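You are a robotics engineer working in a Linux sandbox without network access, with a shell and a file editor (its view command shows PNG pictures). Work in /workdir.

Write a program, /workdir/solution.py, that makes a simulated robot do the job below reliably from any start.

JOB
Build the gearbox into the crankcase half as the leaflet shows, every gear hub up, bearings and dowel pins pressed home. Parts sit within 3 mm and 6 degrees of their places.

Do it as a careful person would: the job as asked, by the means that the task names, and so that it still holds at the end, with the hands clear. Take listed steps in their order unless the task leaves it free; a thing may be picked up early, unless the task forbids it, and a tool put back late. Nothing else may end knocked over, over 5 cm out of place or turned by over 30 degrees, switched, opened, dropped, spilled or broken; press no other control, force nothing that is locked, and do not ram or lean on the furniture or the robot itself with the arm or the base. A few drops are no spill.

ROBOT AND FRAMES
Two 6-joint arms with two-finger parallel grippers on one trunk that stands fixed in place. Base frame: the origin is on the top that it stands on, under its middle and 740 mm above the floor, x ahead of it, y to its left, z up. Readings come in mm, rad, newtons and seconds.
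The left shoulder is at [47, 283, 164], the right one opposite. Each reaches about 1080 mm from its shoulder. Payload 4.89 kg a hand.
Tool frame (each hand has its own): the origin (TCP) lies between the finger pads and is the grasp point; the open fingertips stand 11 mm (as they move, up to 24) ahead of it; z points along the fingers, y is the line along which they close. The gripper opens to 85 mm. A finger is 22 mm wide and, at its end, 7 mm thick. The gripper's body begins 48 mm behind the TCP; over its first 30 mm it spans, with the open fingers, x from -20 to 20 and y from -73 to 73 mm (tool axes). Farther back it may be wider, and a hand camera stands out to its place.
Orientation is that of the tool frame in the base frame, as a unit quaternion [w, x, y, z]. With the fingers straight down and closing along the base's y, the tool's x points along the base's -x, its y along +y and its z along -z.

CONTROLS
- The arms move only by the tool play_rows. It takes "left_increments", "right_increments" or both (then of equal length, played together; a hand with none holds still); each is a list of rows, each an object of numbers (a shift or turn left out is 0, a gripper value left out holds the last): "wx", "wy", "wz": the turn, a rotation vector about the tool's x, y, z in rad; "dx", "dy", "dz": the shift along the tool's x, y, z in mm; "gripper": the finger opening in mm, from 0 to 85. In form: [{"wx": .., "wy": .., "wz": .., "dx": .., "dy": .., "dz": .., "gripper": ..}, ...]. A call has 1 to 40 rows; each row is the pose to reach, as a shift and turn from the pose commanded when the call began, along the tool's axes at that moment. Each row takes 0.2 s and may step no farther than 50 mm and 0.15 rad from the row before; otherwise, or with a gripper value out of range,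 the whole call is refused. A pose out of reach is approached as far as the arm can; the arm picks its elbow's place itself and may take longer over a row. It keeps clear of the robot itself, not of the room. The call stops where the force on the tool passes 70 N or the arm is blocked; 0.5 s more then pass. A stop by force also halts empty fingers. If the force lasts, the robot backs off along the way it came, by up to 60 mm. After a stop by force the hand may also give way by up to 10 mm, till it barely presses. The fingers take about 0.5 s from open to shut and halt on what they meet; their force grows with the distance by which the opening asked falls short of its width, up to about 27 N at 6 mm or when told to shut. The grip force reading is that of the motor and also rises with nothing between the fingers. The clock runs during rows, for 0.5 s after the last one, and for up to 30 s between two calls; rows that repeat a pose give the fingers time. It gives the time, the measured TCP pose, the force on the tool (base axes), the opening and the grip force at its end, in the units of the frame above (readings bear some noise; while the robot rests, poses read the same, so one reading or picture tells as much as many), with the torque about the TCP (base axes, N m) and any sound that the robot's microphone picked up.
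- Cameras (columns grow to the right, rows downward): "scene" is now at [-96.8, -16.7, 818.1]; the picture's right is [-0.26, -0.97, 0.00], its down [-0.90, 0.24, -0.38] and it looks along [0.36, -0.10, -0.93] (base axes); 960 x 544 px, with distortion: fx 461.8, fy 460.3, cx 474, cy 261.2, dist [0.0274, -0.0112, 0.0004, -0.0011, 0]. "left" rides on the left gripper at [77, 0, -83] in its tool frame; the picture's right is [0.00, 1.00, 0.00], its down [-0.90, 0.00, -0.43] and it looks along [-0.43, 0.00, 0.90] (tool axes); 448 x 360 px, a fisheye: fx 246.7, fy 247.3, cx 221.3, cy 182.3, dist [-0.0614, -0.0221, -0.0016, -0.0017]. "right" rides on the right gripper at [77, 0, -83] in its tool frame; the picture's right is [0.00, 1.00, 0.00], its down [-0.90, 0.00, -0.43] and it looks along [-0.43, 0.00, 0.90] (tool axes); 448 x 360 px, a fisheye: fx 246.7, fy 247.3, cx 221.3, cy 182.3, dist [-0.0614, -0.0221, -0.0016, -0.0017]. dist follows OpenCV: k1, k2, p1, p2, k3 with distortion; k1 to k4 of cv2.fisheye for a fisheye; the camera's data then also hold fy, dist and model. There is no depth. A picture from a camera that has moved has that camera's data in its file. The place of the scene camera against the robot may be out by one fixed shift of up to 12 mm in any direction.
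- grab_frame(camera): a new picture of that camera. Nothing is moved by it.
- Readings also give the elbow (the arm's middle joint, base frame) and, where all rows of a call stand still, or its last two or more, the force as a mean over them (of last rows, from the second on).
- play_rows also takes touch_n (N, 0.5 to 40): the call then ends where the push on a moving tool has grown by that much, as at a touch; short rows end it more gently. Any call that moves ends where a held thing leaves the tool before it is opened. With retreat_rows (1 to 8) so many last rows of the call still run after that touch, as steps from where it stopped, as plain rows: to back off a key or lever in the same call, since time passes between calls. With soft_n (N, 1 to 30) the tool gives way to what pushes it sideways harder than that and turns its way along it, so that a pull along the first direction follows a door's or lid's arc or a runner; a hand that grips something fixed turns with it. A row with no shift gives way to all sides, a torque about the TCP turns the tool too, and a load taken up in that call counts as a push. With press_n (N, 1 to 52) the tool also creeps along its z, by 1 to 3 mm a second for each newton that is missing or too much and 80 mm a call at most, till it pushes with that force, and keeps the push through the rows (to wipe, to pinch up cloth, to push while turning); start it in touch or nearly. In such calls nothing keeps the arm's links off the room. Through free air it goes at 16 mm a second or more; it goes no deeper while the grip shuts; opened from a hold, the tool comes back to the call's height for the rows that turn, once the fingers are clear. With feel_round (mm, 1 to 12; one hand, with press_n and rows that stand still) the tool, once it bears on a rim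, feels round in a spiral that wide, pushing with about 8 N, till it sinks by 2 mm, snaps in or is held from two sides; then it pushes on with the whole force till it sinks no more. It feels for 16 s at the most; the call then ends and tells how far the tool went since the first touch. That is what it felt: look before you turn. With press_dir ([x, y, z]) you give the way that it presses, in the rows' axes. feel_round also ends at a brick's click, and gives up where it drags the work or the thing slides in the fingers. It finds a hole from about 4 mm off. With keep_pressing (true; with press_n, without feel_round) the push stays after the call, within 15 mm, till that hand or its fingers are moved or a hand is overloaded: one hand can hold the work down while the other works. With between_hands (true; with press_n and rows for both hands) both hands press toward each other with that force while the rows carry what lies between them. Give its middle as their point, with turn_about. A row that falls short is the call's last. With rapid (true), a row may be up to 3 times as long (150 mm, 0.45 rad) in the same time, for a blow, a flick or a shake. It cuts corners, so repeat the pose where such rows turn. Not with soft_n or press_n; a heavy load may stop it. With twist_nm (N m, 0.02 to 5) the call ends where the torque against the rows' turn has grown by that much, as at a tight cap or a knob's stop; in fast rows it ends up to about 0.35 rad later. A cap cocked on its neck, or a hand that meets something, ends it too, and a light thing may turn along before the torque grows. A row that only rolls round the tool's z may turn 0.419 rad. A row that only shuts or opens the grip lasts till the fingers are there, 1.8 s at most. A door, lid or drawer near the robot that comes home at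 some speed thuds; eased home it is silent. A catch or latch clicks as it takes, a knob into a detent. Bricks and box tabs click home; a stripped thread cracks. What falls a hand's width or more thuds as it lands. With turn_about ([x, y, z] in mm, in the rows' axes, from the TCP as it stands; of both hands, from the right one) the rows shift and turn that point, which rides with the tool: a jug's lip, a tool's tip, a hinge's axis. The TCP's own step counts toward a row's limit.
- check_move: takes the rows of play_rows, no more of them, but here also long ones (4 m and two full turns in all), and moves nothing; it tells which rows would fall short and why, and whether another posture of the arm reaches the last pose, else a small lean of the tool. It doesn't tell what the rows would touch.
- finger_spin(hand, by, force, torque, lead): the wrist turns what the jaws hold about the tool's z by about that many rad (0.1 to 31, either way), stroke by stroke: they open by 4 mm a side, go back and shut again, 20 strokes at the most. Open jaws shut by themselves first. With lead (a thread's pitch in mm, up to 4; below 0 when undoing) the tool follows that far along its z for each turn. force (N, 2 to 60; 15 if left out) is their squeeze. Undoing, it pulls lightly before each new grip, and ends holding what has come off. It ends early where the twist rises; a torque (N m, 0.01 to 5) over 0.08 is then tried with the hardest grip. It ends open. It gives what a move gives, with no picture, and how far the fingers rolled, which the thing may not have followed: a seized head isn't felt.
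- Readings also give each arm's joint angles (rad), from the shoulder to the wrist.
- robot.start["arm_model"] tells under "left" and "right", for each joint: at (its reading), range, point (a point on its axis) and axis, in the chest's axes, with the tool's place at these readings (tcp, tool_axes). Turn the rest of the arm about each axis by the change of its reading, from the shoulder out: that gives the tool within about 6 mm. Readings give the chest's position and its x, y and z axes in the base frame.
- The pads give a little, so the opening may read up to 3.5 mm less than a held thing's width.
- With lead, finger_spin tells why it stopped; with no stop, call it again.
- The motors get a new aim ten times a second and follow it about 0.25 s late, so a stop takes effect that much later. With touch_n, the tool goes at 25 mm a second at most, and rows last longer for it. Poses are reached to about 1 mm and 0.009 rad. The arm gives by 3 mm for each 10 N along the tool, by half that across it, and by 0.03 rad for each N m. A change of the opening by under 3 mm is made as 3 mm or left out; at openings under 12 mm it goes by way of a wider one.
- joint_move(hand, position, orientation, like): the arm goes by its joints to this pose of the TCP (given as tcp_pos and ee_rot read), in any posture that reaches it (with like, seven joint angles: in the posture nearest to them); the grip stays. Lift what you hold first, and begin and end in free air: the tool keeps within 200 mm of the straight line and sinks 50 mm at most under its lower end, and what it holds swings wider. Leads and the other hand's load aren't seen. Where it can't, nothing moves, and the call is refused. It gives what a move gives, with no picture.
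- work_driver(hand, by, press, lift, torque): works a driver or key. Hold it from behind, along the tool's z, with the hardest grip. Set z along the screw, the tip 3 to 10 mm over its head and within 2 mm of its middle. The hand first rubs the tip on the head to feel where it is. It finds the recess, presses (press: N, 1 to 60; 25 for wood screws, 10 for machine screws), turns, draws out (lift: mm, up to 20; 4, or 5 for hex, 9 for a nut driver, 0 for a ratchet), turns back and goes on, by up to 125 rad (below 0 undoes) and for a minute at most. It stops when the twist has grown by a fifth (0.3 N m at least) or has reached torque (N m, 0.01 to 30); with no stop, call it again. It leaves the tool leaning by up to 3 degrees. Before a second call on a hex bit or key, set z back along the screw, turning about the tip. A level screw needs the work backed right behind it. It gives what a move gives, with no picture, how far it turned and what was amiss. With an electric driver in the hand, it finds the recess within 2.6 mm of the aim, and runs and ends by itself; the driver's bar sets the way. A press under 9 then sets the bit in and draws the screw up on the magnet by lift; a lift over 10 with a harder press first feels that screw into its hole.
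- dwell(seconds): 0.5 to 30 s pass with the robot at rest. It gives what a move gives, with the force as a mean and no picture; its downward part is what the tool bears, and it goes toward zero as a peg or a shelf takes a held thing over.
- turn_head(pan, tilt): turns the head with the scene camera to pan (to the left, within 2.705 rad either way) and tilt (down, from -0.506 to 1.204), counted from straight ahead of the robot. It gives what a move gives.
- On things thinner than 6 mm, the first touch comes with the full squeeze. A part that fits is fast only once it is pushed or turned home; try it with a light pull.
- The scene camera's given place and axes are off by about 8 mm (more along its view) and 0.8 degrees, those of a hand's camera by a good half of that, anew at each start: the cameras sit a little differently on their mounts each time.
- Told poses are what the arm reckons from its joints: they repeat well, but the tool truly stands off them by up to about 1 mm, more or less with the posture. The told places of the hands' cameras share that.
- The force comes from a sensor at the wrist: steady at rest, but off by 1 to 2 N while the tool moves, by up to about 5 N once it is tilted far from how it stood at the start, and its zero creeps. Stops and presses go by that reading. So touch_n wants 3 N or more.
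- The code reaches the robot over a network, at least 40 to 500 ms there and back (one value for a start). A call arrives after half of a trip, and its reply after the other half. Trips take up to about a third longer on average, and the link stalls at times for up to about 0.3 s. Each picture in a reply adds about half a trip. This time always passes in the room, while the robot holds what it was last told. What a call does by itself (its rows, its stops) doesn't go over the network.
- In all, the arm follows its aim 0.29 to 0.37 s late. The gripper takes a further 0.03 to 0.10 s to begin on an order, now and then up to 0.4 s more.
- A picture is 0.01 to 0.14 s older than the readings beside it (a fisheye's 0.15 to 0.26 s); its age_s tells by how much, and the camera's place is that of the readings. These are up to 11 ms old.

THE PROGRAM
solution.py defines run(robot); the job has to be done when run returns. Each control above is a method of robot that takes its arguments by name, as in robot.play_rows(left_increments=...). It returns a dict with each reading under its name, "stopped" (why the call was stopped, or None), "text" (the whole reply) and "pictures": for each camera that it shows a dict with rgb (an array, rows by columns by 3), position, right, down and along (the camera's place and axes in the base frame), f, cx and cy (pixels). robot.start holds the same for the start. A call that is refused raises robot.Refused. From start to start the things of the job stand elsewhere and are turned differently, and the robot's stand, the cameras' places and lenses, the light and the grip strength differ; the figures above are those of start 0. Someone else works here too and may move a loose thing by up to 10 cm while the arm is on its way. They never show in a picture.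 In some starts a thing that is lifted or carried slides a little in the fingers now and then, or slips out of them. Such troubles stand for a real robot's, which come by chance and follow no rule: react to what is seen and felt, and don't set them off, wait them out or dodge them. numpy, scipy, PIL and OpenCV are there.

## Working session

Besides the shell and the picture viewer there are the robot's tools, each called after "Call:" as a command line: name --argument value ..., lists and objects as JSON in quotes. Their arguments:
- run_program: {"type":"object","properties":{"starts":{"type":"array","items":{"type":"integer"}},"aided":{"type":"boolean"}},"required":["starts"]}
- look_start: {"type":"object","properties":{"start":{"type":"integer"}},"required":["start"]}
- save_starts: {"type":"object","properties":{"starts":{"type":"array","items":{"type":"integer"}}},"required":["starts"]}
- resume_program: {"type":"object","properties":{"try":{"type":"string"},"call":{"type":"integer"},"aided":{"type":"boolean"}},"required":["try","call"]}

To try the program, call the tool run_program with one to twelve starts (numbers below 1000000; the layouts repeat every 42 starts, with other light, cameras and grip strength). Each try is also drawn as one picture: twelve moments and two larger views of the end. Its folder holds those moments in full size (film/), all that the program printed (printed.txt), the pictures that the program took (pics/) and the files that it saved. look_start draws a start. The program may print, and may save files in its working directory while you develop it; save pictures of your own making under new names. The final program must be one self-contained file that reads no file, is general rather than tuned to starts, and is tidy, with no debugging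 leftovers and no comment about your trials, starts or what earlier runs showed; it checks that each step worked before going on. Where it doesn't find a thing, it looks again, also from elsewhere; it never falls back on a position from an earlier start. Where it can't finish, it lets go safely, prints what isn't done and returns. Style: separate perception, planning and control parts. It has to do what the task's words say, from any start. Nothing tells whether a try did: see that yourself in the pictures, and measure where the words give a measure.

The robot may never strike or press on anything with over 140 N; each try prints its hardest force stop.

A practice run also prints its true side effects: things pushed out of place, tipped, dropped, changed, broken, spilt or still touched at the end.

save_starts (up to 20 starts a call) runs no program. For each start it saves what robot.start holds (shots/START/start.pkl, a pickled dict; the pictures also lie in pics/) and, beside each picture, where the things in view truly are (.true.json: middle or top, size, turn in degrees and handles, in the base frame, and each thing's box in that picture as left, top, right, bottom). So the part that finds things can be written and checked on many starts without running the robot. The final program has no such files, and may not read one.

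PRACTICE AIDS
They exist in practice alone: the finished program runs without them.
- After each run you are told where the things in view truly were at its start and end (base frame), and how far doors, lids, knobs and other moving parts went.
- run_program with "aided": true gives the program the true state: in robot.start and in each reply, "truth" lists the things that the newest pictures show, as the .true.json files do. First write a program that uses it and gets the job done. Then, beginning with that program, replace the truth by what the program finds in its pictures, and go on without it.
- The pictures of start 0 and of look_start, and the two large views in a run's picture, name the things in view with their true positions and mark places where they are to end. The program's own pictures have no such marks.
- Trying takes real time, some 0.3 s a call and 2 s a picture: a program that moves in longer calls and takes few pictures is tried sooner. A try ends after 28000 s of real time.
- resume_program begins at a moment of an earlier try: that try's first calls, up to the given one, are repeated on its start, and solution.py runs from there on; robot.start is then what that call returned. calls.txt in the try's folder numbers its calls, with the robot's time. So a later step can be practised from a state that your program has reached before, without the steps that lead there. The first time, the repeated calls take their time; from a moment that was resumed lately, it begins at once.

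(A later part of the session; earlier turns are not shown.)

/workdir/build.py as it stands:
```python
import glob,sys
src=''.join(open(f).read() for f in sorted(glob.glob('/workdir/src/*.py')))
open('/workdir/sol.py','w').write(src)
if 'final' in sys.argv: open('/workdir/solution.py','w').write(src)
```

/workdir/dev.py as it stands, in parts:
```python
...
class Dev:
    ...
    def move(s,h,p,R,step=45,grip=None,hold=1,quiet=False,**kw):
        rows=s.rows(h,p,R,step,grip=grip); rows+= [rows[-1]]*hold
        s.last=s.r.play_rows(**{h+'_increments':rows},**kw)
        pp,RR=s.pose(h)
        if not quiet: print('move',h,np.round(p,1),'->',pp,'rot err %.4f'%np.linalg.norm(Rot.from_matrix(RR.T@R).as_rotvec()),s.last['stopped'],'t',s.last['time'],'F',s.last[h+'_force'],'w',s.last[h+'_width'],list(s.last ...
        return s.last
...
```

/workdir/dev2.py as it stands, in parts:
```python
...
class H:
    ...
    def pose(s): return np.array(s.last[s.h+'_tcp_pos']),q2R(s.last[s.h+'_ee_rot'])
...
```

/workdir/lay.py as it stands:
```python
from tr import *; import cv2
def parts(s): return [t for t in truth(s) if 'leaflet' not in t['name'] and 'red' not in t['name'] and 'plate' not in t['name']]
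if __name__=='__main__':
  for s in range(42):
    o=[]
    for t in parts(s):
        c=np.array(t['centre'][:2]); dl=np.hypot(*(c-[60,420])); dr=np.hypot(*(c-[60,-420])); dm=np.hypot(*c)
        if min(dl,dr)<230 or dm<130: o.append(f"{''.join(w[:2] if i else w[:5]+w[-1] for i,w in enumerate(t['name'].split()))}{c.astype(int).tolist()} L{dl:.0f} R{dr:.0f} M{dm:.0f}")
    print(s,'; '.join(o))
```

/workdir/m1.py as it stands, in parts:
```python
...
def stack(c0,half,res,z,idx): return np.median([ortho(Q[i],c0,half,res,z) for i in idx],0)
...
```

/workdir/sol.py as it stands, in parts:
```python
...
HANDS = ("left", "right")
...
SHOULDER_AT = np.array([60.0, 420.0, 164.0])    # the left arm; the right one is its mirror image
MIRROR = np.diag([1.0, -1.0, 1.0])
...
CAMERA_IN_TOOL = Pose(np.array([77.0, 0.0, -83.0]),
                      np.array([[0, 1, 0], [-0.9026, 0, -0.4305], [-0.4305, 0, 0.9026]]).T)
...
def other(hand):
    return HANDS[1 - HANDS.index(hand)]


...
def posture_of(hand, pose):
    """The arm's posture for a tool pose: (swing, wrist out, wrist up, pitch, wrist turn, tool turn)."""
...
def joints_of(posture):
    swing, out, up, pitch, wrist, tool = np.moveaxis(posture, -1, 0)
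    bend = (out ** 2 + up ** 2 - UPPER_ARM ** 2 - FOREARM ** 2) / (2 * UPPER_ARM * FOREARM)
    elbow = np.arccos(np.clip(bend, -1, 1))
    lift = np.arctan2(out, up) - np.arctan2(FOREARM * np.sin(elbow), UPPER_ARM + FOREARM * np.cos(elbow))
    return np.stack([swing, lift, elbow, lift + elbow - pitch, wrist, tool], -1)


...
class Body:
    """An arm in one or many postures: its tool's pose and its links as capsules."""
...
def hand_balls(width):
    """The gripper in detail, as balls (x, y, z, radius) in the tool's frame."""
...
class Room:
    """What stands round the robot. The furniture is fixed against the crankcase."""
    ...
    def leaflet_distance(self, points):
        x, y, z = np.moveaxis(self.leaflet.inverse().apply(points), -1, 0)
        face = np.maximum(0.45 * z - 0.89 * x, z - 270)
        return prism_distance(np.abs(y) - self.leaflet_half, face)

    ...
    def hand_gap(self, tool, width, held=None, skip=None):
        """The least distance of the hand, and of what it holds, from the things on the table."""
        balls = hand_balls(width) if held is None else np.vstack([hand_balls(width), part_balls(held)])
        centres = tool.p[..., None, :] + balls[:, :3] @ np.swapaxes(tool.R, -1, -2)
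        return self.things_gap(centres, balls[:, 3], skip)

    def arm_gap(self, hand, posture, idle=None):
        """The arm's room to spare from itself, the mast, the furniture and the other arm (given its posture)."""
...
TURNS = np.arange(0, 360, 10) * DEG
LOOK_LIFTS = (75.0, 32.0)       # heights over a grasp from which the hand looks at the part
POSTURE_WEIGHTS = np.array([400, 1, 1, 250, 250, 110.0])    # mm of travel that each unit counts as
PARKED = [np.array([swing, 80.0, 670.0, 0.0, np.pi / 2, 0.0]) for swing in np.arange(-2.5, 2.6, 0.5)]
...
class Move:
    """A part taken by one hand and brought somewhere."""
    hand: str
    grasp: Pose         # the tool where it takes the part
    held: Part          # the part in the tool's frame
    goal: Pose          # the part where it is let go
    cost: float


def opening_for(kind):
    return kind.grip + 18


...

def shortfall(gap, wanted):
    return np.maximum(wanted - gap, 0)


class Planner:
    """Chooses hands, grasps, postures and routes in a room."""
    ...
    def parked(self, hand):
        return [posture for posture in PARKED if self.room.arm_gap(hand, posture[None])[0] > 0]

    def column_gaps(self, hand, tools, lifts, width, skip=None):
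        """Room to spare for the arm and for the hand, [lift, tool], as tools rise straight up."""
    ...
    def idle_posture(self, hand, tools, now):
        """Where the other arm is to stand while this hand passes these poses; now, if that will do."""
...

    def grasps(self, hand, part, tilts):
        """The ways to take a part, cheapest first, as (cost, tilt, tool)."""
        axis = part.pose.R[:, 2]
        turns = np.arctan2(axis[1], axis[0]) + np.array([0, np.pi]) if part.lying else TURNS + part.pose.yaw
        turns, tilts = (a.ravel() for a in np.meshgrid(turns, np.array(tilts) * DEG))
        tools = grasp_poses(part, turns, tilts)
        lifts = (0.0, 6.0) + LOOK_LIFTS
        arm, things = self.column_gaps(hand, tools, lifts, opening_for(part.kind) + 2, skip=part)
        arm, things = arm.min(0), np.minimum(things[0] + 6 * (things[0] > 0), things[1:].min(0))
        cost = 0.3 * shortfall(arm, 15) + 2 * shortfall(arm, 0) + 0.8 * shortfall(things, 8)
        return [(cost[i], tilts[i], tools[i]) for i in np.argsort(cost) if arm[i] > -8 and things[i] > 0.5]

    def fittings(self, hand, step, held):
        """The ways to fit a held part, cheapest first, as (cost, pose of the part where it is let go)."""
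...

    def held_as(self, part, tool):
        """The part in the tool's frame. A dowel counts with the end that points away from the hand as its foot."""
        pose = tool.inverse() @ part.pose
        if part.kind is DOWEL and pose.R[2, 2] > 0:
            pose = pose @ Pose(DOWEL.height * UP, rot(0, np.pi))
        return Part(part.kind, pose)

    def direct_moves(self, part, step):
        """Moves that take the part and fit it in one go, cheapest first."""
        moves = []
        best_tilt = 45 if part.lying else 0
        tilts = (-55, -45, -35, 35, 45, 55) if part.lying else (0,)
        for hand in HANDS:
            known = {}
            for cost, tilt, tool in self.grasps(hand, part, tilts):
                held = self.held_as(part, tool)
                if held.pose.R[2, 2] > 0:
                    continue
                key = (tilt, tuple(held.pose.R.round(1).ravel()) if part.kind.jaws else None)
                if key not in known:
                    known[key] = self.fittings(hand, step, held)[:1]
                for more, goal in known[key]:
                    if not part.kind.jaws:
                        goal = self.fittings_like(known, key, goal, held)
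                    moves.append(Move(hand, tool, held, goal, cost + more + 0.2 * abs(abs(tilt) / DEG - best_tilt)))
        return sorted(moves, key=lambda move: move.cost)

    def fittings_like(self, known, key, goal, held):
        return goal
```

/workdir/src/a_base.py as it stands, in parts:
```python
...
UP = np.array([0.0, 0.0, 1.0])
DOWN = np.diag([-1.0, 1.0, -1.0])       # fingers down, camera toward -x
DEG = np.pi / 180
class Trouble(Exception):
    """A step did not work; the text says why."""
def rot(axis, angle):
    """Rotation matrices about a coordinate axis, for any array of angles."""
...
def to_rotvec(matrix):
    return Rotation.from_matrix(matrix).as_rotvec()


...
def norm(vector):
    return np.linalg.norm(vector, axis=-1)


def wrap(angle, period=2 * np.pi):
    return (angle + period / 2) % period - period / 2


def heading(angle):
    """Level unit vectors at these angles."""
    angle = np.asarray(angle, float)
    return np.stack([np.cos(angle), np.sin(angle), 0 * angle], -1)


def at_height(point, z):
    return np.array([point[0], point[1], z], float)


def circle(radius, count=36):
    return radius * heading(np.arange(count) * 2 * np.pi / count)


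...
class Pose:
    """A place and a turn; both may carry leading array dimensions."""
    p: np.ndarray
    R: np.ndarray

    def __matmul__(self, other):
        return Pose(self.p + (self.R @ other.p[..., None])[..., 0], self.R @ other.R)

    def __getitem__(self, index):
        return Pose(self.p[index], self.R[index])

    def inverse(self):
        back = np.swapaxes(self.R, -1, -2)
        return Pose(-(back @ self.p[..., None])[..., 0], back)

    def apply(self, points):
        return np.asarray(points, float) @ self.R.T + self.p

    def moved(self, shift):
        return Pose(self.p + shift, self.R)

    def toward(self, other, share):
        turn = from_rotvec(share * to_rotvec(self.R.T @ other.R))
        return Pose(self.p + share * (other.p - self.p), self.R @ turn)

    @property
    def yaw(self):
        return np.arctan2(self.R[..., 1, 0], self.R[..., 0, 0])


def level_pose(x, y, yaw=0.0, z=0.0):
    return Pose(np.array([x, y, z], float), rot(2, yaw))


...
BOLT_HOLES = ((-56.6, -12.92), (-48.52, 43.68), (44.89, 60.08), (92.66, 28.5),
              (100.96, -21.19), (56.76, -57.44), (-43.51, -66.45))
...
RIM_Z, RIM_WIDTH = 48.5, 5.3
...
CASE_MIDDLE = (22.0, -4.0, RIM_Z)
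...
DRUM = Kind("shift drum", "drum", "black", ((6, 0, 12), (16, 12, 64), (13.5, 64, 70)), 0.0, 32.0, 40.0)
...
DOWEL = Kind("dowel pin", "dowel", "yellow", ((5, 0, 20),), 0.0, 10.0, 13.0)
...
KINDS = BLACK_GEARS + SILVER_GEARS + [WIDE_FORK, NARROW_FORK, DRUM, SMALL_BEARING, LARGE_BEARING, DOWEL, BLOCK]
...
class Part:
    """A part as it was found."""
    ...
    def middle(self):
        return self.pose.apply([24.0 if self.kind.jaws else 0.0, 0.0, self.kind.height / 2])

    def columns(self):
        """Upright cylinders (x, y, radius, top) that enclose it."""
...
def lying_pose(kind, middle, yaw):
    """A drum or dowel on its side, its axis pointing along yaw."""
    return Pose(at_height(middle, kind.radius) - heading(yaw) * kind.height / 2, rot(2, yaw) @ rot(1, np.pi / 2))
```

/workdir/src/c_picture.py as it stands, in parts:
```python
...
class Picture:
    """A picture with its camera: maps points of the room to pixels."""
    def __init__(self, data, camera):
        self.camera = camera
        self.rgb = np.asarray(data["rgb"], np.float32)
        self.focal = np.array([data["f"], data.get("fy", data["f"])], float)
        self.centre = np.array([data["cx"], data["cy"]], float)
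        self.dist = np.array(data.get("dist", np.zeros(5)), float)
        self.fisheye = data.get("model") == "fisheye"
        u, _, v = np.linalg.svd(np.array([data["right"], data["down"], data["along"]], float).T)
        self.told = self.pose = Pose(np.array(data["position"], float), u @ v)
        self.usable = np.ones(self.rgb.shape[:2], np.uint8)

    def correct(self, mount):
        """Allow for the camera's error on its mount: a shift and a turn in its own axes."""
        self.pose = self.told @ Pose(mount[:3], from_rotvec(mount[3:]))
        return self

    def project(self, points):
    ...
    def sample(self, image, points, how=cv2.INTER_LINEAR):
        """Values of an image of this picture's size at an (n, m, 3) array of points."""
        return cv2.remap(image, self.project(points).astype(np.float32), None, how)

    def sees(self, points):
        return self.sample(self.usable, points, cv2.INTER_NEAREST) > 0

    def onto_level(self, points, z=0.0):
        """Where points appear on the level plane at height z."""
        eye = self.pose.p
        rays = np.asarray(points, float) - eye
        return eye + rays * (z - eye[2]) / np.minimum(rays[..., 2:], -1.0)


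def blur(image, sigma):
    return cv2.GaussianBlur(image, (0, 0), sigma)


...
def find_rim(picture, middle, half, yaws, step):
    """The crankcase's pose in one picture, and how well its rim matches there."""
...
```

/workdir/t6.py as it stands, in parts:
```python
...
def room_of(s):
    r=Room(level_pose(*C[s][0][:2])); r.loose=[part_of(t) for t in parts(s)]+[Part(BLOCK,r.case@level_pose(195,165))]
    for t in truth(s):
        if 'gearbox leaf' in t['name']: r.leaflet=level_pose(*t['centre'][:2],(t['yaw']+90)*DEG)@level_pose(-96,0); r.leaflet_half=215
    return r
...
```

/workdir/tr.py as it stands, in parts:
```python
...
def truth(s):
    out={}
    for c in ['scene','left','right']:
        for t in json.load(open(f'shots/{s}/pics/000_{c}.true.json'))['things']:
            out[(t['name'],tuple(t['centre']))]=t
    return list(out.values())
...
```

```bash
cd /workdir; export OMP_NUM_THREADS=1; (python t6.py $(seq 3 9) $(seq 11 22) > o1.txt &) ; python t6.py $(seq 23 41) > o2.txt; sleep 20; cat o1.txt o2.txt
```

```text
3 [307. 211.] l4 l4 l0 l0 l0 l0 l0 l0 r0 l0 l0 [bearing 6 6] l0 l2 l2 15
4 [299. 206.] l4 l4 l0 l0 [fork - -] r0 l0 l0 l0 l0 l14 l0 l0 r4 l2 13
5 [273. 183.] l4 l4 r0 l0 l0 l4 l0 l0 r0 l0 l0 l0 [bearing - -] [dowel 6 0] l2 17
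6 [212.  -5.] r4 r4 r4 r0 r0 r0 [gear - 9] r0 r0 r0 r0 r0 r0 l5 r2 11
7 [306. 212.] l4 l4 r19 r1 l0 r0 l0 l0 l0 l0 l0 r0 l0 l4 [dowel 2 0] 12
8 [308. 211.] l4 l4 l0 l0 l0 l0 l0 r0 r0 l0 l0 l0 l0 l5 l2 13
9 [252. 152.] l4 l4 r0 l0 l0 r0 l0 l0 l0 r0 [drum 6 11] l0 l0 l2 l2 16
11 [216.   3.] r4 r4 [gear 12 3] r0 r0 r0 [gear - 3] r0 r0 r1 l3 r0 r0 l3 r2 13
12 [244. 174.] l4 r4 r0 l0 l0 r0 l0 l0 l0 l0 l0 r0 l0 l6 l2 15
13 [325. 194.] l4 l4 [gear 4 9] l0 l0 r0 l0 l0 r2 l0 l0 l0 l0 l2 l6 12
14 [224.   6.] r4 r8 r0 r0 r0 r4 [gear - 6] r4 r0 r0 l0 r0 r0 r5 l5 11
15 [252. 158.] l4 l4 r0 l0 l0 [gear 7 9] l0 l0 l0 [gear 3 3] r0 r0 l0 l2 [dowel 0 0] 20
16 [246. 152.] l4 l4 r0 l0 l0 l0 l0 l0 l0 l0 l0 r0 l0 l2 l2 17
17 [196.   5.] l4 r4 r0 [gear 12 3] l0 l0 [gear 28 6] r9 r1 r0 l0 r0 r0 r2 r5 14
18 [309. 226.] l4 l4 l0 l0 l0 l0 l0 l0 l0 l0 l0 l0 l0 l2 [dowel - -] 15
19 [201.  16.] l4 r4 l0 r0 l0 r0 [gear 32 10] l0 l0 r0 r0 l0 r0 [dowel 28 0] r2 14
20 [208.  12.] l4 r4 r0 r0 r0 r0 [gear - 3] l0 l0 r0 r0 l0 r1 r7 r4 10
21 [212. 122.] l4 l4 r0 l0 l0 r0 l0 l0 l0 l0 l0 r0 [bearing 12 12] l3 [dowel 0 0] 19
23 [307. 210.] r4 l4 l0 l0 l0 l0 l0 l0 l0 l0 l3 l0 l0 l2 l2 14
24 [303. 199.] l4 l4 l0 l0 l0 l0 l0 r0 l0 l0 r0 [bearing 12 6] l0 l2 l2 15
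25 [ 207. -186.] r4 r4 r4 [gear - 6] r0 r0 [gear - 6] r0 r0 r0 r3 r0 r0 r2 [dowel 6 0] 8
26 [221. -91.] r6 r4 r4 [gear - 3] r0 r0 [gear - 5] r0 r0 r0 r0 r0 r0 l2 r2 8
27 [204. -83.] r4 r4 r0 r1 r0 r0 r2 r0 r18 [gear - 3] r0 r0 r0 r5 r3 8
28 [210.  12.] r4 r7 l0 r0 r0 r0 [gear - 3] l0 l0 r0 r3 l0 r0 r2 l5 14
29 [205. -97.] r4 r4 r1 r0 [fork - 3] r0 r0 r0 r0 r0 r0 [bearing 24 12] r0 l2 r15 9
30 [210.   3.] r6 r4 r0 r0 r0 r0 [gear - 12] r0 r0 [gear 25 3] r0 r0 r0 r2 l5 15
31 [263.  96.] l4 l4 l0 l0 l0 l0 r0 l0 l0 l0 r0 r0 l0 l2 l2 16
32 [211.  -3.] r4 r4 r0 r0 r7 r0 r0 [fork 12 3] r0 r0 l0 [bearing 10 9] r2 l2 r2 11
33 [219.  27.] r4 r5 l0 [gear 28 9] r0 r1 r0 l0 l0 r0 r0 r0 r0 l6 r2 14
34 [ 196. -199.] r4 r4 r0 [gear - 6] r0 r0 r3 r0 r0 r0 r0 r0 r0 r2 l27 10
35 [305. 219.] l4 l4 r0 l0 l0 [gear 13 6] l0 l0 l0 l0 l0 l0 l0 l2 r2 22
36 [200.  26.] r8 r4 r0 r0 l0 l0 [gear 15 6] l0 r0 l0 r0 l0 r0 r2 r2 20
37 [220. -97.] r4 r4 r0 [gear - 3] r0 r0 [gear - 3] r0 r0 [gear - 3] r0 r0 r0 l2 [dowel 0 0] 8
38 [209. -83.] r4 r4 r0 [gear - 7] [fork - 3] r0 [gear - 11] r0 r0 r0 r0 [bearing 16 6] r5 r5 r2 8
39 [193.  -9.] [gear 24 14] r4 [gear 10 6] r0 r0 r4 [gear 26 9] r0 r0 r0 l0 r0 r0 l2 r2 15
40 [206.  11.] r4 r4 r3 r0 l0 l0 [gear 16 3] r0 l0 r0 r0 r0 r0 [dowel 0 0] [dowel - -] 13
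41 [213. -53.] r11 r4 r0 r0 r0 r0 r0 r0 r0 [gear - 3] r0 r0 r0 l2 r2 12
```

```bash
cd /workdir; cat > t7.py <<'E'
from t6 import *
for s,n in ((1,'dowel'),(4,'wide'),(5,'large ball'),(18,'dowel'),(40,'dowel')):
    r=room_of(s);P=Planner(r)
    for p in r.loose:
        if n in p.kind.name:
            near=sorted((round(float(np.hypot(*(p.middle[:2]-q.middle[:2])))),q.kind.name) for q in r.loose if q is not p)[:2]
            print(s,p.kind.name,p.middle.round(),'rel',(p.middle-r.case.p).round(),'boss',(p.pose.p-r.case.p).round(),np.round(p.pose.R[:,2],2),near,[len(P.grasps(h,p,(0,-10,10,-20,20,-30,30,-40,40))) for h in HANDS])
E
python t7.py
```

```text
1 dowel pin [449. 773.   5.] rel [139. 370.   5.] boss [144. 379.   5.] [-0.44 -0.9   0.  ] [(106, 'largest black gear'), (169, 'small ball bearing')] [9, 0]
1 dowel pin [168. 408.   5.] rel [-142.    5.    5.] boss [-135.   13.    5.] [-0.68 -0.73  0.  ] [(60, 'small black gear'), (193, 'shift drum')] [0, 0]
4 wide shift fork [221. 118.   8.] rel [-77. -88.   8.] boss [-53. -88.   0.] [0. 0. 1.] [(83, 'dowel pin'), (146, 'large silver gear')] [0, 0]
5 large ball bearing [359. 258.   6.] rel [86. 75.  6.] boss [86. 75.  0.] [0. 0. 1.] [(104, 'shift drum'), (141, 'wooden block')] [0, 0]
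18 dowel pin [440. 642.   5.] rel [131. 416.   5.] boss [122. 414.   5.] [0.97 0.22 0.  ] [(136, 'narrow shift fork'), (158, 'small black gear')] [18, 0]
18 dowel pin [295. 349.   5.] rel [-14. 123.   5.] boss [ -4. 123.   5.] [-1.   -0.05  0.  ] [(89, 'small ball bearing'), (91, 'large black gear')] [0, 0]
40 dowel pin [361.  -7.   5.] rel [155. -18.   5.] boss [164. -22.   5.] [-0.92  0.39  0.  ] [(79, 'largest silver gear'), (123, 'narrow shift fork')] [11, 11]
40 dowel pin [125.  43.   5.] rel [-81.  32.   5.] boss [-73.  38.   5.] [-0.83 -0.56  0.  ] [(59, 'small black gear'), (158, 'large black gear')] [0, 0]
```

```bash
cd /workdir; python - <<'E'
s=open('src/f_plan.py').read()
s=s[:s.index('    def direct_moves')]
s=s.replace('''        axis = part.pose.R[:, 2]
        turns = np.arctan2(axis[1], axis[0]) + np.array([0, np.pi]) if part.lying else TURNS + part.pose.yaw
        turns, tilts = (a.ravel() for a in np.meshgrid(turns, np.array(tilts) * DEG))
''','''        turns = part.yaw + (np.r_[skews, np.add(skews, 180)] * DEG if part.lying else TURNS)
        turns, tilts = (a.ravel() for a in np.meshgrid(turns, np.array(tilts) * DEG))
''').replace('def grasps(self, hand, part, tilts):','def grasps(self, hand, part, tilts, skews=(0,)):')
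s=s.replace('''        cost = 0.3 * shortfall(arm, 15) + 2 * shortfall(arm, 0) + 0.8 * shortfall(things, 8)
''','''        cost = 0.3 * shortfall(arm, 15) + 2 * shortfall(arm, 0) + 0.8 * shortfall(things, 8)
        cost += 15 * np.abs(wrap(turns - part.yaw, np.pi)) * part.lying
''').replace('''"""The ways to take a part, cheapest first, as (cost, tilt, tool)."""''','''"""The ways to take a part, cheapest first, as (cost, tilt, tool). Skewed jaws turn a lying part straight."""''')
i=s.index('    def held_as')
s=s[:i]
s=s.replace('''def shortfall(''','''def held_as(part, tool):
    """A part in the tool's frame once the jaws have shut on it.

    They centre it and turn a lying part straight. Round parts count as turned with the hand,
    and a dowel's foot is the end that points away from the hand.
    """
    kind, pose = part.kind, tool.inverse() @ part.pose
    if not kind.jaws:
        middle, axis = pose.apply(kind.height / 2 * UP), pose.R[:, 2]
        if part.lying:
            axis = np.sign(axis[0]) * np.array([tool.R[2, 2], 0, -tool.R[2, 0]]) * np.sign(tool.R[2, 2])
        if kind is DOWEL and axis[2] > 1e-6:
            axis = -axis
        R = rot(1, np.arctan2(axis[0], axis[2]))
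        pose = Pose(middle - kind.height / 2 * R[:, 2], R)
    return Part(kind, Pose(pose.p * [1, 0, 1], pose.R))


def shortfall(''')
s+='''    def direct_moves(self, part, step):
        """Moves that take the part and fit it in one go, cheapest first."""
        moves = []
        best_tilt = 45 if part.lying else 0
        for hand in HANDS:
            known = {}
            for cost, tilt, tool in self.grasps(hand, part, (-55, -45, -35, 35, 45, 55) if part.lying else (0,)):
                held = held_as(part, tool)
                if held.pose.R[2, 2] > -0.5:
                    continue
                key = tuple(held.pose.R.round(2).ravel() + 0.0)
                if key not in known:
                    known[key] = self.fittings(hand, step, held)[:1]
                moves += [Move(hand, tool, held, goal, cost + more + 0.2 * abs(abs(tilt) / DEG - best_tilt))
                          for more, goal in known[key]]
        return sorted(moves, key=lambda move: move.cost)

    def open_spots(self, part):
        """Free places on the table for a part, the handiest first."""
        room = self.room
        x, y = np.meshgrid(np.arange(-140, 200, 20.0), np.arange(-420, 460, 20.0))
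        spots = room.case.apply(np.c_[x.ravel(), y.ravel(), np.zeros(x.size)])
        size = 36 if part.kind.jaws or part.kind is DRUM else part.kind.radius
        free = np.minimum(room.leaflet_distance(spots) - 30, norm(spots - room.case.apply([20, 0, 0])) - 120)
        for x, y, radius, _ in room.columns(part):
            free = np.minimum(free, norm(spots - [x, y, 0]) - radius)
        bases = np.array([norm(spots - at_height(SHOULDER_AT @ flip, 0)) for flip in (np.eye(3), MIRROR)])
        cost = (shortfall(free - size, 55) + 0.5 * shortfall(bases.min(0), 330) + shortfall(norm(spots), 190)
                + 0.03 * norm(spots - part.middle))
        chosen = []
        for i in np.argsort(cost):
            if free[i] - size > 15 and all(norm(spots[i] - spot) > 70 for spot in chosen):
                chosen.append(spots[i])
        return chosen[:8]

    def set_downs(self, hand, part, tool, spot):
        """Poses in which this grasp can put the part down on a spot, roomiest first."""
        turned = rot(2, TURNS)
        resting = tool @ held_as(part, tool).pose
        offset = resting.p - at_height(Part(part.kind, resting).middle, 0)
        goals = Pose(spot + turned @ offset, turned @ resting.R)
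        tools = goals @ held_as(part, tool).pose.inverse()
        arm, things = self.column_gaps(hand, tools, (0, 6, 60), opening_for(part.kind), skip=part)
        arm, things = arm.min(0), np.minimum(things[0] + 6 * (things[0] > 0), things[1:].min(0))
        return [goals[i] for i in np.argsort(-np.minimum(arm, 40)) if arm[i] > 2 and things[i] > 3]

    def shifting_moves(self, part, step):
        """Moves that bring an awkward part to a spot from where it can be fitted, cheapest first."""
        skews = (-30, -15, 0, 15, 30) if part.kind is DOWEL else (0,)
        grasps = [(cost + 0.3 * abs(tilt) / DEG, hand, tool) for hand in HANDS
                  for cost, tilt, tool in self.grasps(hand, part, range(-40, 41, 10), skews)]
        spots = self.open_spots(part)
        for cost, hand, tool in sorted(grasps, key=lambda grasp: grasp[0])[:12]:
            for spot in spots:
                goals = self.set_downs(hand, part, tool, spot)
                handy = (goal for goal in goals[::3][:5 if part.lying or part.kind.jaws else 1]
                         if self.cost_from(part, goal, step) < HANDY)
                goal = next(handy, None)
                if goal is not None:
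                    yield Move(hand, tool, held_as(part, tool), goal, cost, fits=False)
                    break

    def cost_from(self, part, pose, step):
        """What it would cost to fit the part if it lay at this pose."""
        pose, part.pose = part.pose, pose
        moves = self.direct_moves(part, step)
        part.pose = pose
        return moves[0].cost if moves else np.inf

    def moves(self, part, step):
        """All moves worth trying for a step, the best first."""
        direct = self.direct_moves(part, step)
        yield from [move for move in direct if move.cost < HANDY][:8]
        yield from self.shifting_moves(part, step)
        yield from [move for move in direct if move.cost >= HANDY][:8]

    # ---- views

    def views(self, hand, target, distances, tilts, width=85.0):
        """Tool poses from which the hand's camera looks at a point, as (room to spare, tool)."""
        turns, tilts, distances = (a.ravel() for a in np.meshgrid(TURNS, np.array(tilts) * DEG, distances))
        R = rot(2, turns) @ rot(1, tilts) @ DOWN
        tools = Pose(target - (R @ CAMERA_IN_TOOL.R[:, 2]) * distances[:, None] - R @ CAMERA_IN_TOOL.p, R)
        arm, things = self.column_gaps(hand, tools, (0.0,), width)
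        spare = np.minimum(arm[0], things[0] - 20)
        return [(spare[i], tools[i]) for i in np.flatnonzero(spare > 2)]

    def views_round(self, hand, target, count):
        """Views of a point with the fingers as upright as may be, spread over the wrist's range."""
        for tilts in ((0,), (-15, 0, 15), (-30, -15, 0, 15, 30)):
            tools = [tool for _, tool in self.views(hand, target, (205.0, 250.0), tilts)]
            turns = np.array([posture_of(hand, tool)[5] for tool in tools])
            if len(tools) >= count and np.ptp(turns) > 2.5:
                break
        if not tools:
            return []
        spread = min(np.ptp(turns), 2 * np.pi * (count - 1) / count)
        wanted = (turns.min() + turns.max()) / 2 + np.linspace(-spread / 2, spread / 2, count)
        heights = np.array([tool.p[2] for tool in tools])
        return [tools[np.argmin(np.abs(turns - turn) + 0.002 * (-1) ** k * heights)] for k, turn in enumerate(wanted)]

    # ---- routes

    def route(self, hand, start, goal, idle, width, held=None):
        """Postures from start to goal between which the arm can go straight. Raises Trouble if there are none."""
        ends = np.array([start, goal])

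        def gaps(postures):
            things = self.room.hand_gap(Body(hand, postures).tool, width, held)
            return np.stack([self.room.arm_gap(hand, postures, idle), things - 12], -1)

        owed = np.clip(1.0 - gaps(ends), 0, 200)

        def free(postures):
            # Close to an end the arm may be as tight as it is there.
            near = np.clip(1.5 - norm((postures[:, None] - ends) * POSTURE_WEIGHTS) / 100, 0, 1)
            return np.all(gaps(postures) + (near[..., None] * owed).max(1) >= 0, axis=-1)

        def passable(a, b):
            count = int(norm((b - a) * POSTURE_WEIGHTS) / 10) + 2
            return free(np.linspace(a, b, count)).all()

        if passable(start, goal):
            return [start, goal]
        for wildness in (0.0, 1.0, 2.0):
            nodes = self.waypoints(start, goal, wildness, held is not None)
            nodes = np.vstack([ends, nodes[free(nodes)]])
            lengths = norm((nodes[:, None] - nodes) * POSTURE_WEIGHTS) + 40
            sound = set()
            for _ in range(250):
                before = dijkstra(lengths, indices=1, return_predecessors=True)[1]
                if before[0] < 0:
                    break
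                path = [0]
                while path[-1] != 1:
                    path.append(before[path[-1]])
                for edge in set(zip(path, path[1:])) - sound:
                    if passable(*nodes[list(edge)]):
                        sound.add(edge)
                    else:
                        lengths[edge] = lengths[edge[::-1]] = 0
                if sound.issuperset(zip(path, path[1:])):
                    return list(nodes[path])
        raise Trouble(f"the {hand} arm has no way there")

    def waypoints(self, start, goal, wildness, holding):
        """Postures to go by: above and beside the straight way, and scattered more widely if asked."""
        nodes = []
        for share, turned in ((0, 0), (0, 1), (0.5, 0.5), (1, 0), (1, 1)):
            base = start + (goal - start) * [share, share, share, turned, turned, turned]
            nodes += [base + [0, out, up, 0, 0, 0] for out in (-120, 0, 120) for up in (0, 50, 120, 220, 350)]
        nodes = np.array(nodes)
        spread = wildness * np.array([0.3, 90, 60, 0.1 if holding else 0.25, 0.1 if holding else 0.25, 0.5])
        return np.vstack([nodes, nodes + self.random.normal(size=nodes.shape) * spread]) if wildness else nodes
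'''
s=s.replace('''    cost: float


def opening''','''    cost: float
    fits: bool = True   # into the crankcase, or else onto the table


def opening''').replace("POSTURE_WEIGHTS = np","HANDY = 14.0                    # a move that costs less is made without more ado\nPOSTURE_WEIGHTS = np",1)
open('src/f_plan.py','w').write(s)
a=open('src/a_base.py').read()
a=a.replace('''    @property
    def middle(self):''','''    @property
    def yaw(self):
        """Where a fork's jaws point, or the top of a lying part."""
        return np.arctan2(self.pose.R[1, 2], self.pose.R[0, 2]) if self.lying else self.pose.yaw

    @property
    def middle(self):''')
open('src/a_base.py','w').write(a)
c=open('src/c_picture.py').read()
c=c.replace('''        self.usable = np.ones(self.rgb.shape[:2], np.uint8)
''','''        self.usable = np.ones(self.rgb.shape[:2], np.uint8)
        if self.fisheye:
            self.usable = cv2.erode((blur(self.rgb.max(2), 2) > 9).astype(np.uint8), np.ones((9, 9), np.uint8))
''')
c=c.replace('''    def onto_level(''','''    def hide(self, centres, radii):
        """Mark what these balls cover as not to be used."""
        rays = centres - self.pose.p
        far = norm(rays)
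        rays, spread = rays / far[:, None], np.arcsin(np.minimum(radii / far, 1))
        ahead = (np.arccos(rays @ self.pose.R[:, 2]) - spread < 1.1) & (radii < 0.9 * far)
        across = np.cross(rays, self.pose.R[:, 0] + 0.01)
        across /= norm(across)[:, None]
        rings = circle(1.0, 12)[:, :2] @ np.stack([across, np.cross(rays, across)], 1)
        rings = rays[:, None] * np.cos(spread)[:, None, None] + rings * np.sin(spread)[:, None, None]
        for ring in self.project(self.pose.p + 100 * rings[ahead]):
            cv2.fillConvexPoly(self.usable, cv2.convexHull(ring.astype(np.int32)), 0)

    def onto_level(''')
c+='''

def find_bolt_holes(picture, case):
    """The rim's bolt holes near where this pose of the crankcase puts them: [(place in the case, pixel)]."""
    grey = np.log(picture.rgb.mean(2) + 8)
    rays = circle(1.0, 24)
    design = np.c_[rays[:, :2], np.ones(len(rays))]
    found = []
    for hole in BOLT_HOLES:
        place = at_height(hole, RIM_Z)
        centre = case.apply(place)
        if not picture.sees((centre + 5 * rays)[None]).all():
            continue
        for span in (2.2, 1.3, 1.0):
            radii = 2.55 + np.arange(-span, span + 0.01, 0.1)
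            values = picture.sample(np.exp(grey), centre + rays[:, None] * radii[:, None], cv2.INTER_CUBIC)
            edges = radii[cv2.GaussianBlur(np.gradient(values, axis=1), (9, 1), 2).argmax(1)]
            weights = np.ones(len(rays))
            for _ in range(4):
                fit = np.linalg.lstsq(design * weights[:, None], edges * weights, rcond=None)[0]
                errors = np.abs(edges - design @ fit)
                weights = 1 / np.sqrt(1 + (errors / 0.2) ** 2)
            centre = centre + [fit[0], fit[1], 0]
        inner, outer = picture.sample(grey, centre + np.array([1.0, 4.3])[:, None, None] * rays)
        if np.median(errors) < 0.17 and abs(fit[2] - 2.55) < 0.5 and np.percentile(outer, 10) > inner.mean() + 0.3:
            found.append((place, picture.project(centre)))
    return found


def calibrate(pictures, case):
    """A hand camera's error on its mount and the crankcase's pose, from views of the rim all round."""
    mount = np.zeros(6)
    for _ in range(2):
        seen = []
        for picture in pictures:
            score, pose = find_rim(picture.correct(mount), case.p, 30, [case.yaw], 1.0)
            holes = find_bolt_holes(picture, pose) if score > 0.3 else []
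            if len(holes) >= 3:
                seen.append((picture, *map(np.array, zip(*holes))))
        if len(seen) < 3:
            raise Trouble("the crankcase's rim is not seen well enough")

        def errors(values):
            pose = level_pose(*values[6:])
            misses = [picture.correct(values[:6]).project(pose.apply(places)) - pixels
                      for picture, places, pixels in seen]
            return np.r_[np.concatenate(misses).ravel(), values[:3] / 10, values[3:6] / 0.015]

        fit = least_squares(errors, np.r_[mount, case.p[:2], case.yaw], loss="soft_l1", f_scale=0.5,
                            x_scale=[1, 1, 1, 0.005, 0.005, 0.005, 1, 1, 0.01])
        mount, case = fit.x[:6], level_pose(*fit.x[6:])
    if np.median(np.abs(fit.fun)) > 0.7:
        raise Trouble("the views of the crankcase's rim disagree")
    return mount, case


def refit_case(picture, case):
    """The crankcase's pose as this one picture shows it, which takes out the arm's small errors."""
    holes = find_bolt_holes(picture, case)
    if len(holes) < 3:
        return case
    places, pixels = map(np.array, zip(*holes))
    errors = lambda values: np.r_[(picture.project((case @ level_pose(*values)).apply(places)) - pixels).ravel(),
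                                  values / [6, 6, 0.01, 4]]
    return case @ level_pose(*least_squares(errors, np.zeros(4), loss="soft_l1", f_scale=0.4, x_scale=[1, 1, 0.01, 1]).x)
'''
open('src/c_picture.py','w').write(c)
E
cat > src/g_control.py <<'E'


# ======================================================================================
# Control
# ======================================================================================

ROW_KEYS = ("dx", "dy", "dz", "wx", "wy", "wz")


def eased(count):
    """Shares of a way, row by row, that start and end gently."""
    ramp = np.minimum(np.arange(1, count + 1), np.arange(count, 0, -1)).clip(0, 3)
    return np.cumsum(ramp) / ramp.sum()


class Arm:
    """One arm: its readings, the pose that it is aiming at, and its moves."""

    def __init__(self, robot, hand):
        self.robot, self.hand = robot, hand
        self.mount = np.zeros(6)        # its camera's error
        self.held = None                # the part in its fingers, in the tool's frame
        self.zero = np.zeros(3)
        self.read(robot.start)
        self.aim = self.pose

    def read(self, reply):
        w, x, y, z = reply[f"{self.hand}_ee_rot"]
        self.pose = Pose(np.array(reply[f"{self.hand}_tcp_pos"], float), Rotation.from_quat([x, y, z, w]).as_matrix())
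        self.force = np.array(reply[f"{self.hand}_force"], float)
        self.width = reply[f"{self.hand}_width"]
        self.heard = str(reply.get("heard") or "")

    @property
    def posture(self):
        return posture_of(self.hand, self.aim)

    @property
    def push(self):
        """The force on the tool since the last tare."""
        return self.force - self.zero

    def tare(self):
        self.zero = self.force

    def rows(self, poses, grip=None):
        rows = []
        for pose in poses:
            step = self.aim.inverse() @ pose
            row = dict(zip(ROW_KEYS, map(float, np.r_[step.p, to_rotvec(step.R)])))
            rows.append(row if grip is None else dict(row, gripper=float(grip)))
        return {f"{self.hand}_increments": rows}

    def play(self, poses, grip=None, **options):
        """Go through these poses, one a row. Returns False if a touch or anything else cut the way short."""
        poses = list(poses)
        while poses:
            count = next((k for k, pose in enumerate(poses[:40]) if norm(to_rotvec(self.aim.R.T @ pose.R)) > 2.8), 40)
            batch, poses = poses[:count], poses[count:]
            reply = self.robot.play_rows(**self.rows(batch, grip), **options)
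            self.read(reply)
            if any("out of reach" in key for key in reply):
                self.aim = self.pose
                raise Trouble(f"the {self.hand} arm fell short")
            if reply["stopped"]:
                self.aim = self.aim_after_stop([self.aim] + batch)
                return False
            self.aim = batch[-1]
        return True

    def aim_after_stop(self, poses):
        """The aim stays on the way that was being gone, as far beyond the tool as the arm has given."""
        place = self.pose.p - self.give()
        dense = [a.toward(b, share) for a, b in zip(poses, poses[1:]) for share in np.linspace(0, 1, 6)]
        nearest = min(dense, key=lambda pose: norm(pose.p - place) + 100 * norm(to_rotvec(pose.R.T @ self.pose.R)))
        return nearest if norm(nearest.p - place) < 2.5 else Pose(place, self.pose.R)

    def give(self):
        """How far the present push bends the arm."""
        return self.pose.R @ (self.pose.R.T @ self.push * [0.15, 0.15, 0.3])

    def line(self, goal, step=30.0, grip=None, **options):
        """Go straight to a pose, by at most so many mm a row."""
        length = max(norm(goal.p - self.aim.p), norm(to_rotvec(self.aim.R.T @ goal.R)) * step / 0.1)
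        count = int(length / step) + 1
        shares = np.arange(1, count + 1) / count if step < 6 else eased(count + 2 * (length > 8))
        return self.play([self.aim.toward(goal, share) for share in shares], grip, **options)

    def shift(self, by, step=30.0, grip=None, **options):
        return self.line(self.aim.moved(by), step, grip, **options)

    def follow(self, postures, pace, grip=None):
        """Go along a route, slowing at its corners; pace is the share of the top speed."""
        poses = []
        for start, end in zip(postures, postures[1:]):
            dense = np.linspace(start, end, 50)
            tools = Body(self.hand, dense).tool
            turns = Rotation.from_matrix(np.swapaxes(tools.R[:-1], 1, 2) @ tools.R[1:]).magnitude()
            efforts = np.max([norm(np.diff(tools.p, axis=0)) / 46, turns / 0.14,
                              np.abs(np.diff(joints_of(dense), axis=0)).max(1) / 0.2], axis=0)
            efforts = np.r_[0, np.cumsum(efforts + 1e-9)]
            shares = np.interp(eased(int(efforts[-1] / pace) + 3) * efforts[-1], efforts, np.linspace(0, 1, 50))
            poses += [Body(self.hand, start + share * (end - start)).tool for share in shares]
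        if not self.play(poses, grip):
            raise Trouble(f"the {self.hand} arm was stopped on its way")
        self.realign(0.3)

    def realign(self, share):
        """In free air, draw the reckoned aim toward the measured pose, so that errors do not add up."""
        self.aim = self.aim.toward(self.pose, share)

    def settle(self, goal):
        """Bring the measured pose to the goal."""
        for _ in range(2):
            miss = Pose(goal.p - self.pose.p, goal.R @ self.pose.R.T)
            if norm(miss.p) < 0.3 and norm(to_rotvec(miss.R)) < 0.008:
                break
            self.line(Pose(self.aim.p + miss.p, miss.R @ self.aim.R))

    def set_grip(self, width):
        self.play([self.aim] * 2, width)

    def can_reach(self, poses):
        """Whether the robot itself would let this arm go through these poses."""
        return "fall short" not in self.robot.check_move(**self.rows(poses))["text"]
E
cat > src/h_job.py <<'E'


# ======================================================================================
# The job
# ======================================================================================

class Job:
    def __init__(self, robot):
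        self.robot = robot
        self.arms = {hand: Arm(robot, hand) for hand in HANDS}
        self.cases = {}         # the crankcase's pose as each arm reckons it
        self.room = self.planner = None

    # ---- looking

    def picture(self, camera, reply=None):
        """A picture with the robot's own parts marked out."""
        reply = reply or self.robot.grab_frame(camera=camera)
        picture = Picture(reply["pictures"][camera], camera)
        if camera in HANDS:
            picture.correct(self.arms[camera].mount)
        for hand, arm in self.arms.items():
            centres, radii = Body(hand, posture_of(hand, arm.pose)).balls(0, 7 if hand == camera else 13)
            picture.hide(centres, radii + 8)
        if camera in HANDS:
            arm = self.arms[camera]
            balls = hand_balls(arm.width)
            balls = balls[balls[:, 2] > -70]
            picture.hide(arm.pose.apply(balls[:, :3]), balls[:, 3] + 5)
        return picture

    def find_case(self):
        pictures = [self.picture(camera, self.robot.start) for camera in ("scene",) + HANDS]
        yaws = np.arange(-21, 22, 3) * DEG
        score, case = max((find_rim(picture, (250, 50), (200, 480), yaws, 2.0) for picture in pictures),
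                          key=lambda found: found[0])
        self.room = Room(case)
        self.planner = Planner(self.room)

    def calibrate_hand(self, hand):
        pictures = []
        for tool in self.planner.views_round(hand, self.room.case.apply(CASE_MIDDLE), 5):
            self.travel(hand, tool)
            pictures.append(self.picture(hand))
        self.arms[hand].mount, self.cases[hand] = calibrate(pictures, self.room.case)
        self.room.case = self.cases[hand]
        return [picture.correct(self.arms[hand].mount) for picture in pictures]

    # ---- getting about

    def go_to(self, hand, posture, grip=None):
        arm = self.arms[hand]
        if norm((posture - arm.posture) * POSTURE_WEIGHTS) > 0.5:
            route = self.planner.route(hand, arm.posture, posture, self.arms[other(hand)].posture,
                                       max(arm.width, grip or 0), arm.held)
            arm.follow(route, 0.7 if arm.held else 1.0, grip)

    def make_way(self, hand, tools):
        """Park the other arm where it lets this hand pass these poses."""
        idle = self.arms[other(hand)]
        posture = self.planner.idle_posture(hand, tools, idle.posture)
        self.go_to(idle.hand, posture)

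    def travel(self, hand, tool, grip=None):
        self.make_way(hand, [tool])
        self.go_to(hand, posture_of(hand, tool), grip)

    def park(self, hand):
        swing = self.arms[hand].posture[0]
        self.go_to(hand, min(self.planner.parked(hand), key=lambda posture: abs(posture[0] - swing)))
E
python build.py; cat > devrun.py <<'E'
import sys; sys.path.insert(0,'/workdir')
import pickle,time,traceback
from sol import *
K={k.name:k for k in KINDS}
class Log:
    "robot wrapper that keeps pictures with truth and readings"
    def __init__(s,robot,verbose=False):
        s.r=robot; s.start=robot.start; s.Refused=robot.Refused; s.last=robot.start; s.shots=[]; s.truth={}; s.verbose=verbose; s.tag=''; s.n=0; s.note(robot.start)
    def note(s,r):
        seen={}
        for t in r.get('truth') or []: seen.setdefault(t['name'],[]).append(t)
        for k,v in seen.items():
            if k!='dowel pin' or len(v)>=2 or k not in s.truth: s.truth[k]=v
        s.seen=seen
        for c,p in (r.get('pictures') or {}).items():
            s.shots.append(dict(cam=c,data=dict(p),truth=r.get('truth'),tag=s.tag,call=s.n,state={k:v for k,v in s.last.items() if k.startswith(('left_','right_'))}))
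    def __getattr__(s,name):
        def f(**kw):
            r=getattr(s.r,name)(**kw); s.n+=1
            if 'left_tcp_pos' in r: s.last=r
            if r.get('pictures'): s.note(r)
            if name=='play_rows' and (s.verbose or (r['stopped'] and 'touch_n' not in kw)):
                h='left' if 'left_increments' in kw else 'right'
                print(f"   [{s.n}] {h[0]} n{len(kw[h+'_increments'])}",r[h+'_tcp_pos'],'F',r[h+'_force'],'w',r[h+'_width'],'t',r['time'],(r['stopped'] or '')[:100],r.get('heard') or '')
            return r
        return f
    def save(s,extra=None): pickle.dump((s.shots,extra),open('shots.pkl','wb'))
def part_of(t):
    k=K[t['name']]; c=np.array(t['centre'],float); y=t['yaw']*DEG
    if t['tilt']>45: return Part(k,lying_pose(k,c,y))
    if k.jaws: c=c-24.5*heading(y)
    return Part(k,level_pose(c[0],c[1],y))
E
cat > solution.py <<'E'
import sys; sys.path.insert(0,'/workdir')
from devrun import *
def run(robot):
    r=Log(robot); j=Job(r); t=time.time()
    try:
        j.find_case(); print(j.room.case.p)
        for h in HANDS: j.park(h)
        r.tag='scene'; j.picture('scene'); r.tag='cal'
        for h in HANDS:
            j.calibrate_hand(h); print(h,j.arms[h].mount.round(4),j.cases[h].p.round(2),round(j.cases[h].yaw/DEG,2),r.last['time'],round(time.time()-t)); j.park(h)
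    except Exception: traceback.print_exc(file=sys.stdout)
    r.save(dict(mount={h:a.mount for h,a in j.arms.items()},cases={h:(c.p,c.yaw) for h,c in j.cases.items()}))
E
```

```text
(no output)
```

Call:
run_program --starts '[1,10]' --aided true

```text
start 1: the program ran to its end; ended at 59 s after 27 calls; force stops 0; side effects: none; picture: runs/013_start1/film.png
truly, at the start (base frame, mm): smallest black gear middle [246.0, 688.0, 9.0], turned -75.0 degrees; largest silver gear middle [437.0, 104.0, 9.0], turned -97.0 degrees; small black gear middle [186.0, 351.0, 9.0], turned -5.0 degrees; large silver gear middle [359.0, 223.0, 9.0], turned 66.0 degrees; large black gear middle [293.0, 606.0, 9.0], turned -82.0 degrees; small silver gear middle [159.0, 123.0, 9.0], turned 34.0 degrees; largest black gear middle [498.0, 679.0, 9.0], turned 34.0 degrees; smallest silver gear middle [482.0, 199.0, 9.0], turned 52.0 degrees; wide shift fork middle [490.0, 324.0, 8.0], turned -67.0 degrees; narrow shift fork middle [469.0, 420.0, 8.0], turned -78.0 degrees; shift drum middle [184.0, 600.0, 35.0], turned -82.0 degrees; small ball bearing middle [453.0, 604.0, 5.0], turned 167.0 degrees; large ball bearing middle [419.0, 330.0, 6.0], turned 178.0 degrees; dowel pin middle [449.0, 773.0, 5.0], turned -116.0 degrees; dowel pin middle [168.0, 408.0, 5.0], turned -133.0 degrees; red spring middle [438.0, -95.0, 14.0], turned 90.0 degrees
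truly, at the end (base frame, mm): smallest black gear middle [246.0, 688.0, 9.0], turned -75.0 degrees; largest silver gear middle [437.0, 104.0, 9.0], turned -97.0 degrees; small black gear middle [186.0, 351.0, 9.0], turned -5.0 degrees; large silver gear middle [359.0, 223.0, 9.0], turned 66.0 degrees; large black gear middle [293.0, 606.0, 9.0], turned -82.0 degrees; small silver gear middle [159.0, 123.0, 9.0], turned 34.0 degrees; largest black gear middle [498.0, 679.0, 9.0], turned 34.0 degrees; smallest silver gear middle [482.0, 199.0, 9.0], turned 52.0 degrees; wide shift fork middle [490.0, 324.0, 8.0], turned -67.0 degrees; narrow shift fork middle [469.0, 420.0, 8.0], turned -78.0 degrees; small ball bearing middle [453.0, 604.0, 5.0], turned 167.0 degrees; large ball bearing middle [419.0, 330.0, 6.0], turned 178.0 degrees; dowel pin middle [449.0, 773.0, 5.0], turned -116.0 degrees; dowel pin middle [168.0, 408.0, 5.0], turned -133.0 degrees
[309.6676954  402.57999879   0.        ]
left [-1.7733e+00  1.2873e+00  6.4523e+00 -8.8000e-03 -2.7000e-03  2.0000e-04] [303.5  406.92   0.  ] 0.34 27.8 36
right [ 4.4668e+00 -4.0658e+00  2.7240e-01 -2.2000e-03  5.7000e-03 -2.0000e-04] [304.32 408.75   0.  ] -0.32 53.5 68

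start 10: the program ran to its end; ended at 7 s after 3 calls; force stops 0; side effects: none; picture: runs/013_start10/film.png
truly, at the start (base frame, mm): smallest black gear middle [150.0, 174.0, 9.0], turned -172.0 degrees; largest silver gear middle [236.0, -464.0, 9.0], turned 180.0 degrees; small black gear middle [482.0, 133.0, 9.0], turned -112.0 degrees; large silver gear middle [37.0, -283.0, 9.0], turned -27.0 degrees; large black gear middle [38.0, -135.0, 9.0], turned 49.0 degrees; small silver gear middle [254.0, -366.0, 9.0], turned -9.0 degrees; largest black gear middle [303.0, 154.0, 9.0], turned -173.0 degrees; smallest silver gear middle [337.0, -473.0, 9.0], turned -8.0 degrees; wide shift fork middle [347.0, -286.0, 8.0], turned 19.0 degrees; narrow shift fork middle [384.0, -183.0, 8.0], turned -110.0 degrees; shift drum middle [266.0, 16.0, 35.0], turned -45.0 degrees; small ball bearing middle [340.0, -94.0, 5.0], turned -138.0 degrees; large ball bearing middle [469.0, -484.0, 6.0], turned -18.0 degrees; dowel pin middle [392.0, -92.0, 5.0], turned -39.0 degrees; dowel pin middle [41.0, -208.0, 5.0], turned 95.0 degrees; gearbox leaflet middle [529.0, -205.0, 133.0], turned -91.0 degrees
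truly, at the end (base frame, mm): smallest black gear middle [150.0, 174.0, 9.0], turned -172.0 degrees; largest silver gear middle [236.0, -464.0, 9.0], turned 180.0 degrees; small black gear middle [482.0, 133.0, 9.0], turned -112.0 degrees; large silver gear middle [37.0, -283.0, 9.0], turned -27.0 degrees; large black gear middle [38.0, -135.0, 9.0], turned 49.0 degrees; small silver gear middle [254.0, -366.0, 9.0], turned -9.0 degrees; largest black gear middle [303.0, 154.0, 9.0], turned -173.0 degrees; smallest silver gear middle [337.0, -473.0, 9.0], turned -8.0 degrees; wide shift fork middle [347.0, -286.0, 8.0], turned 19.0 degrees; narrow shift fork middle [384.0, -183.0, 8.0], turned -110.0 degrees; shift drum middle [266.0, 16.0, 35.0], turned -45.0 degrees; small ball bearing middle [340.0, -94.0, 5.0], turned -138.0 degrees; large ball bearing middle [469.0, -484.0, 6.0], turned -18.0 degrees; dowel pin middle [392.0, -92.0, 5.0], turned -39.0 degrees; dowel pin middle [41.0, -208.0, 5.0], turned 95.0 degrees
[ 217.2455253  -189.59930506    0.        ]
Traceback (most recent call last):
  File "solution.py", line 10, in run
    j.calibrate_hand(h); print(h,j.arms[h].mount.round(4),j.cases[h].p.round(2),round(j.cases[h].yaw/DEG,2),r.last['time'],round(time.time()-t)); j.park(h)
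    ~~~~~~~~~~~~~~~~^^^
  File "/workdir/sol.py", line 1130, in calibrate_hand
    self.arms[hand].mount, self.cases[hand] = calibrate(pictures, self.room.case)
                                              ~~~~~~~~~^^^^^^^^^^^^^^^^^^^^^^^^^^
  File "/workdir/sol.py", line 648, in calibrate
    raise Trouble("the crankcase's rim is not seen well enough")
sol.Trouble: the crankcase's rim is not seen well enough
```

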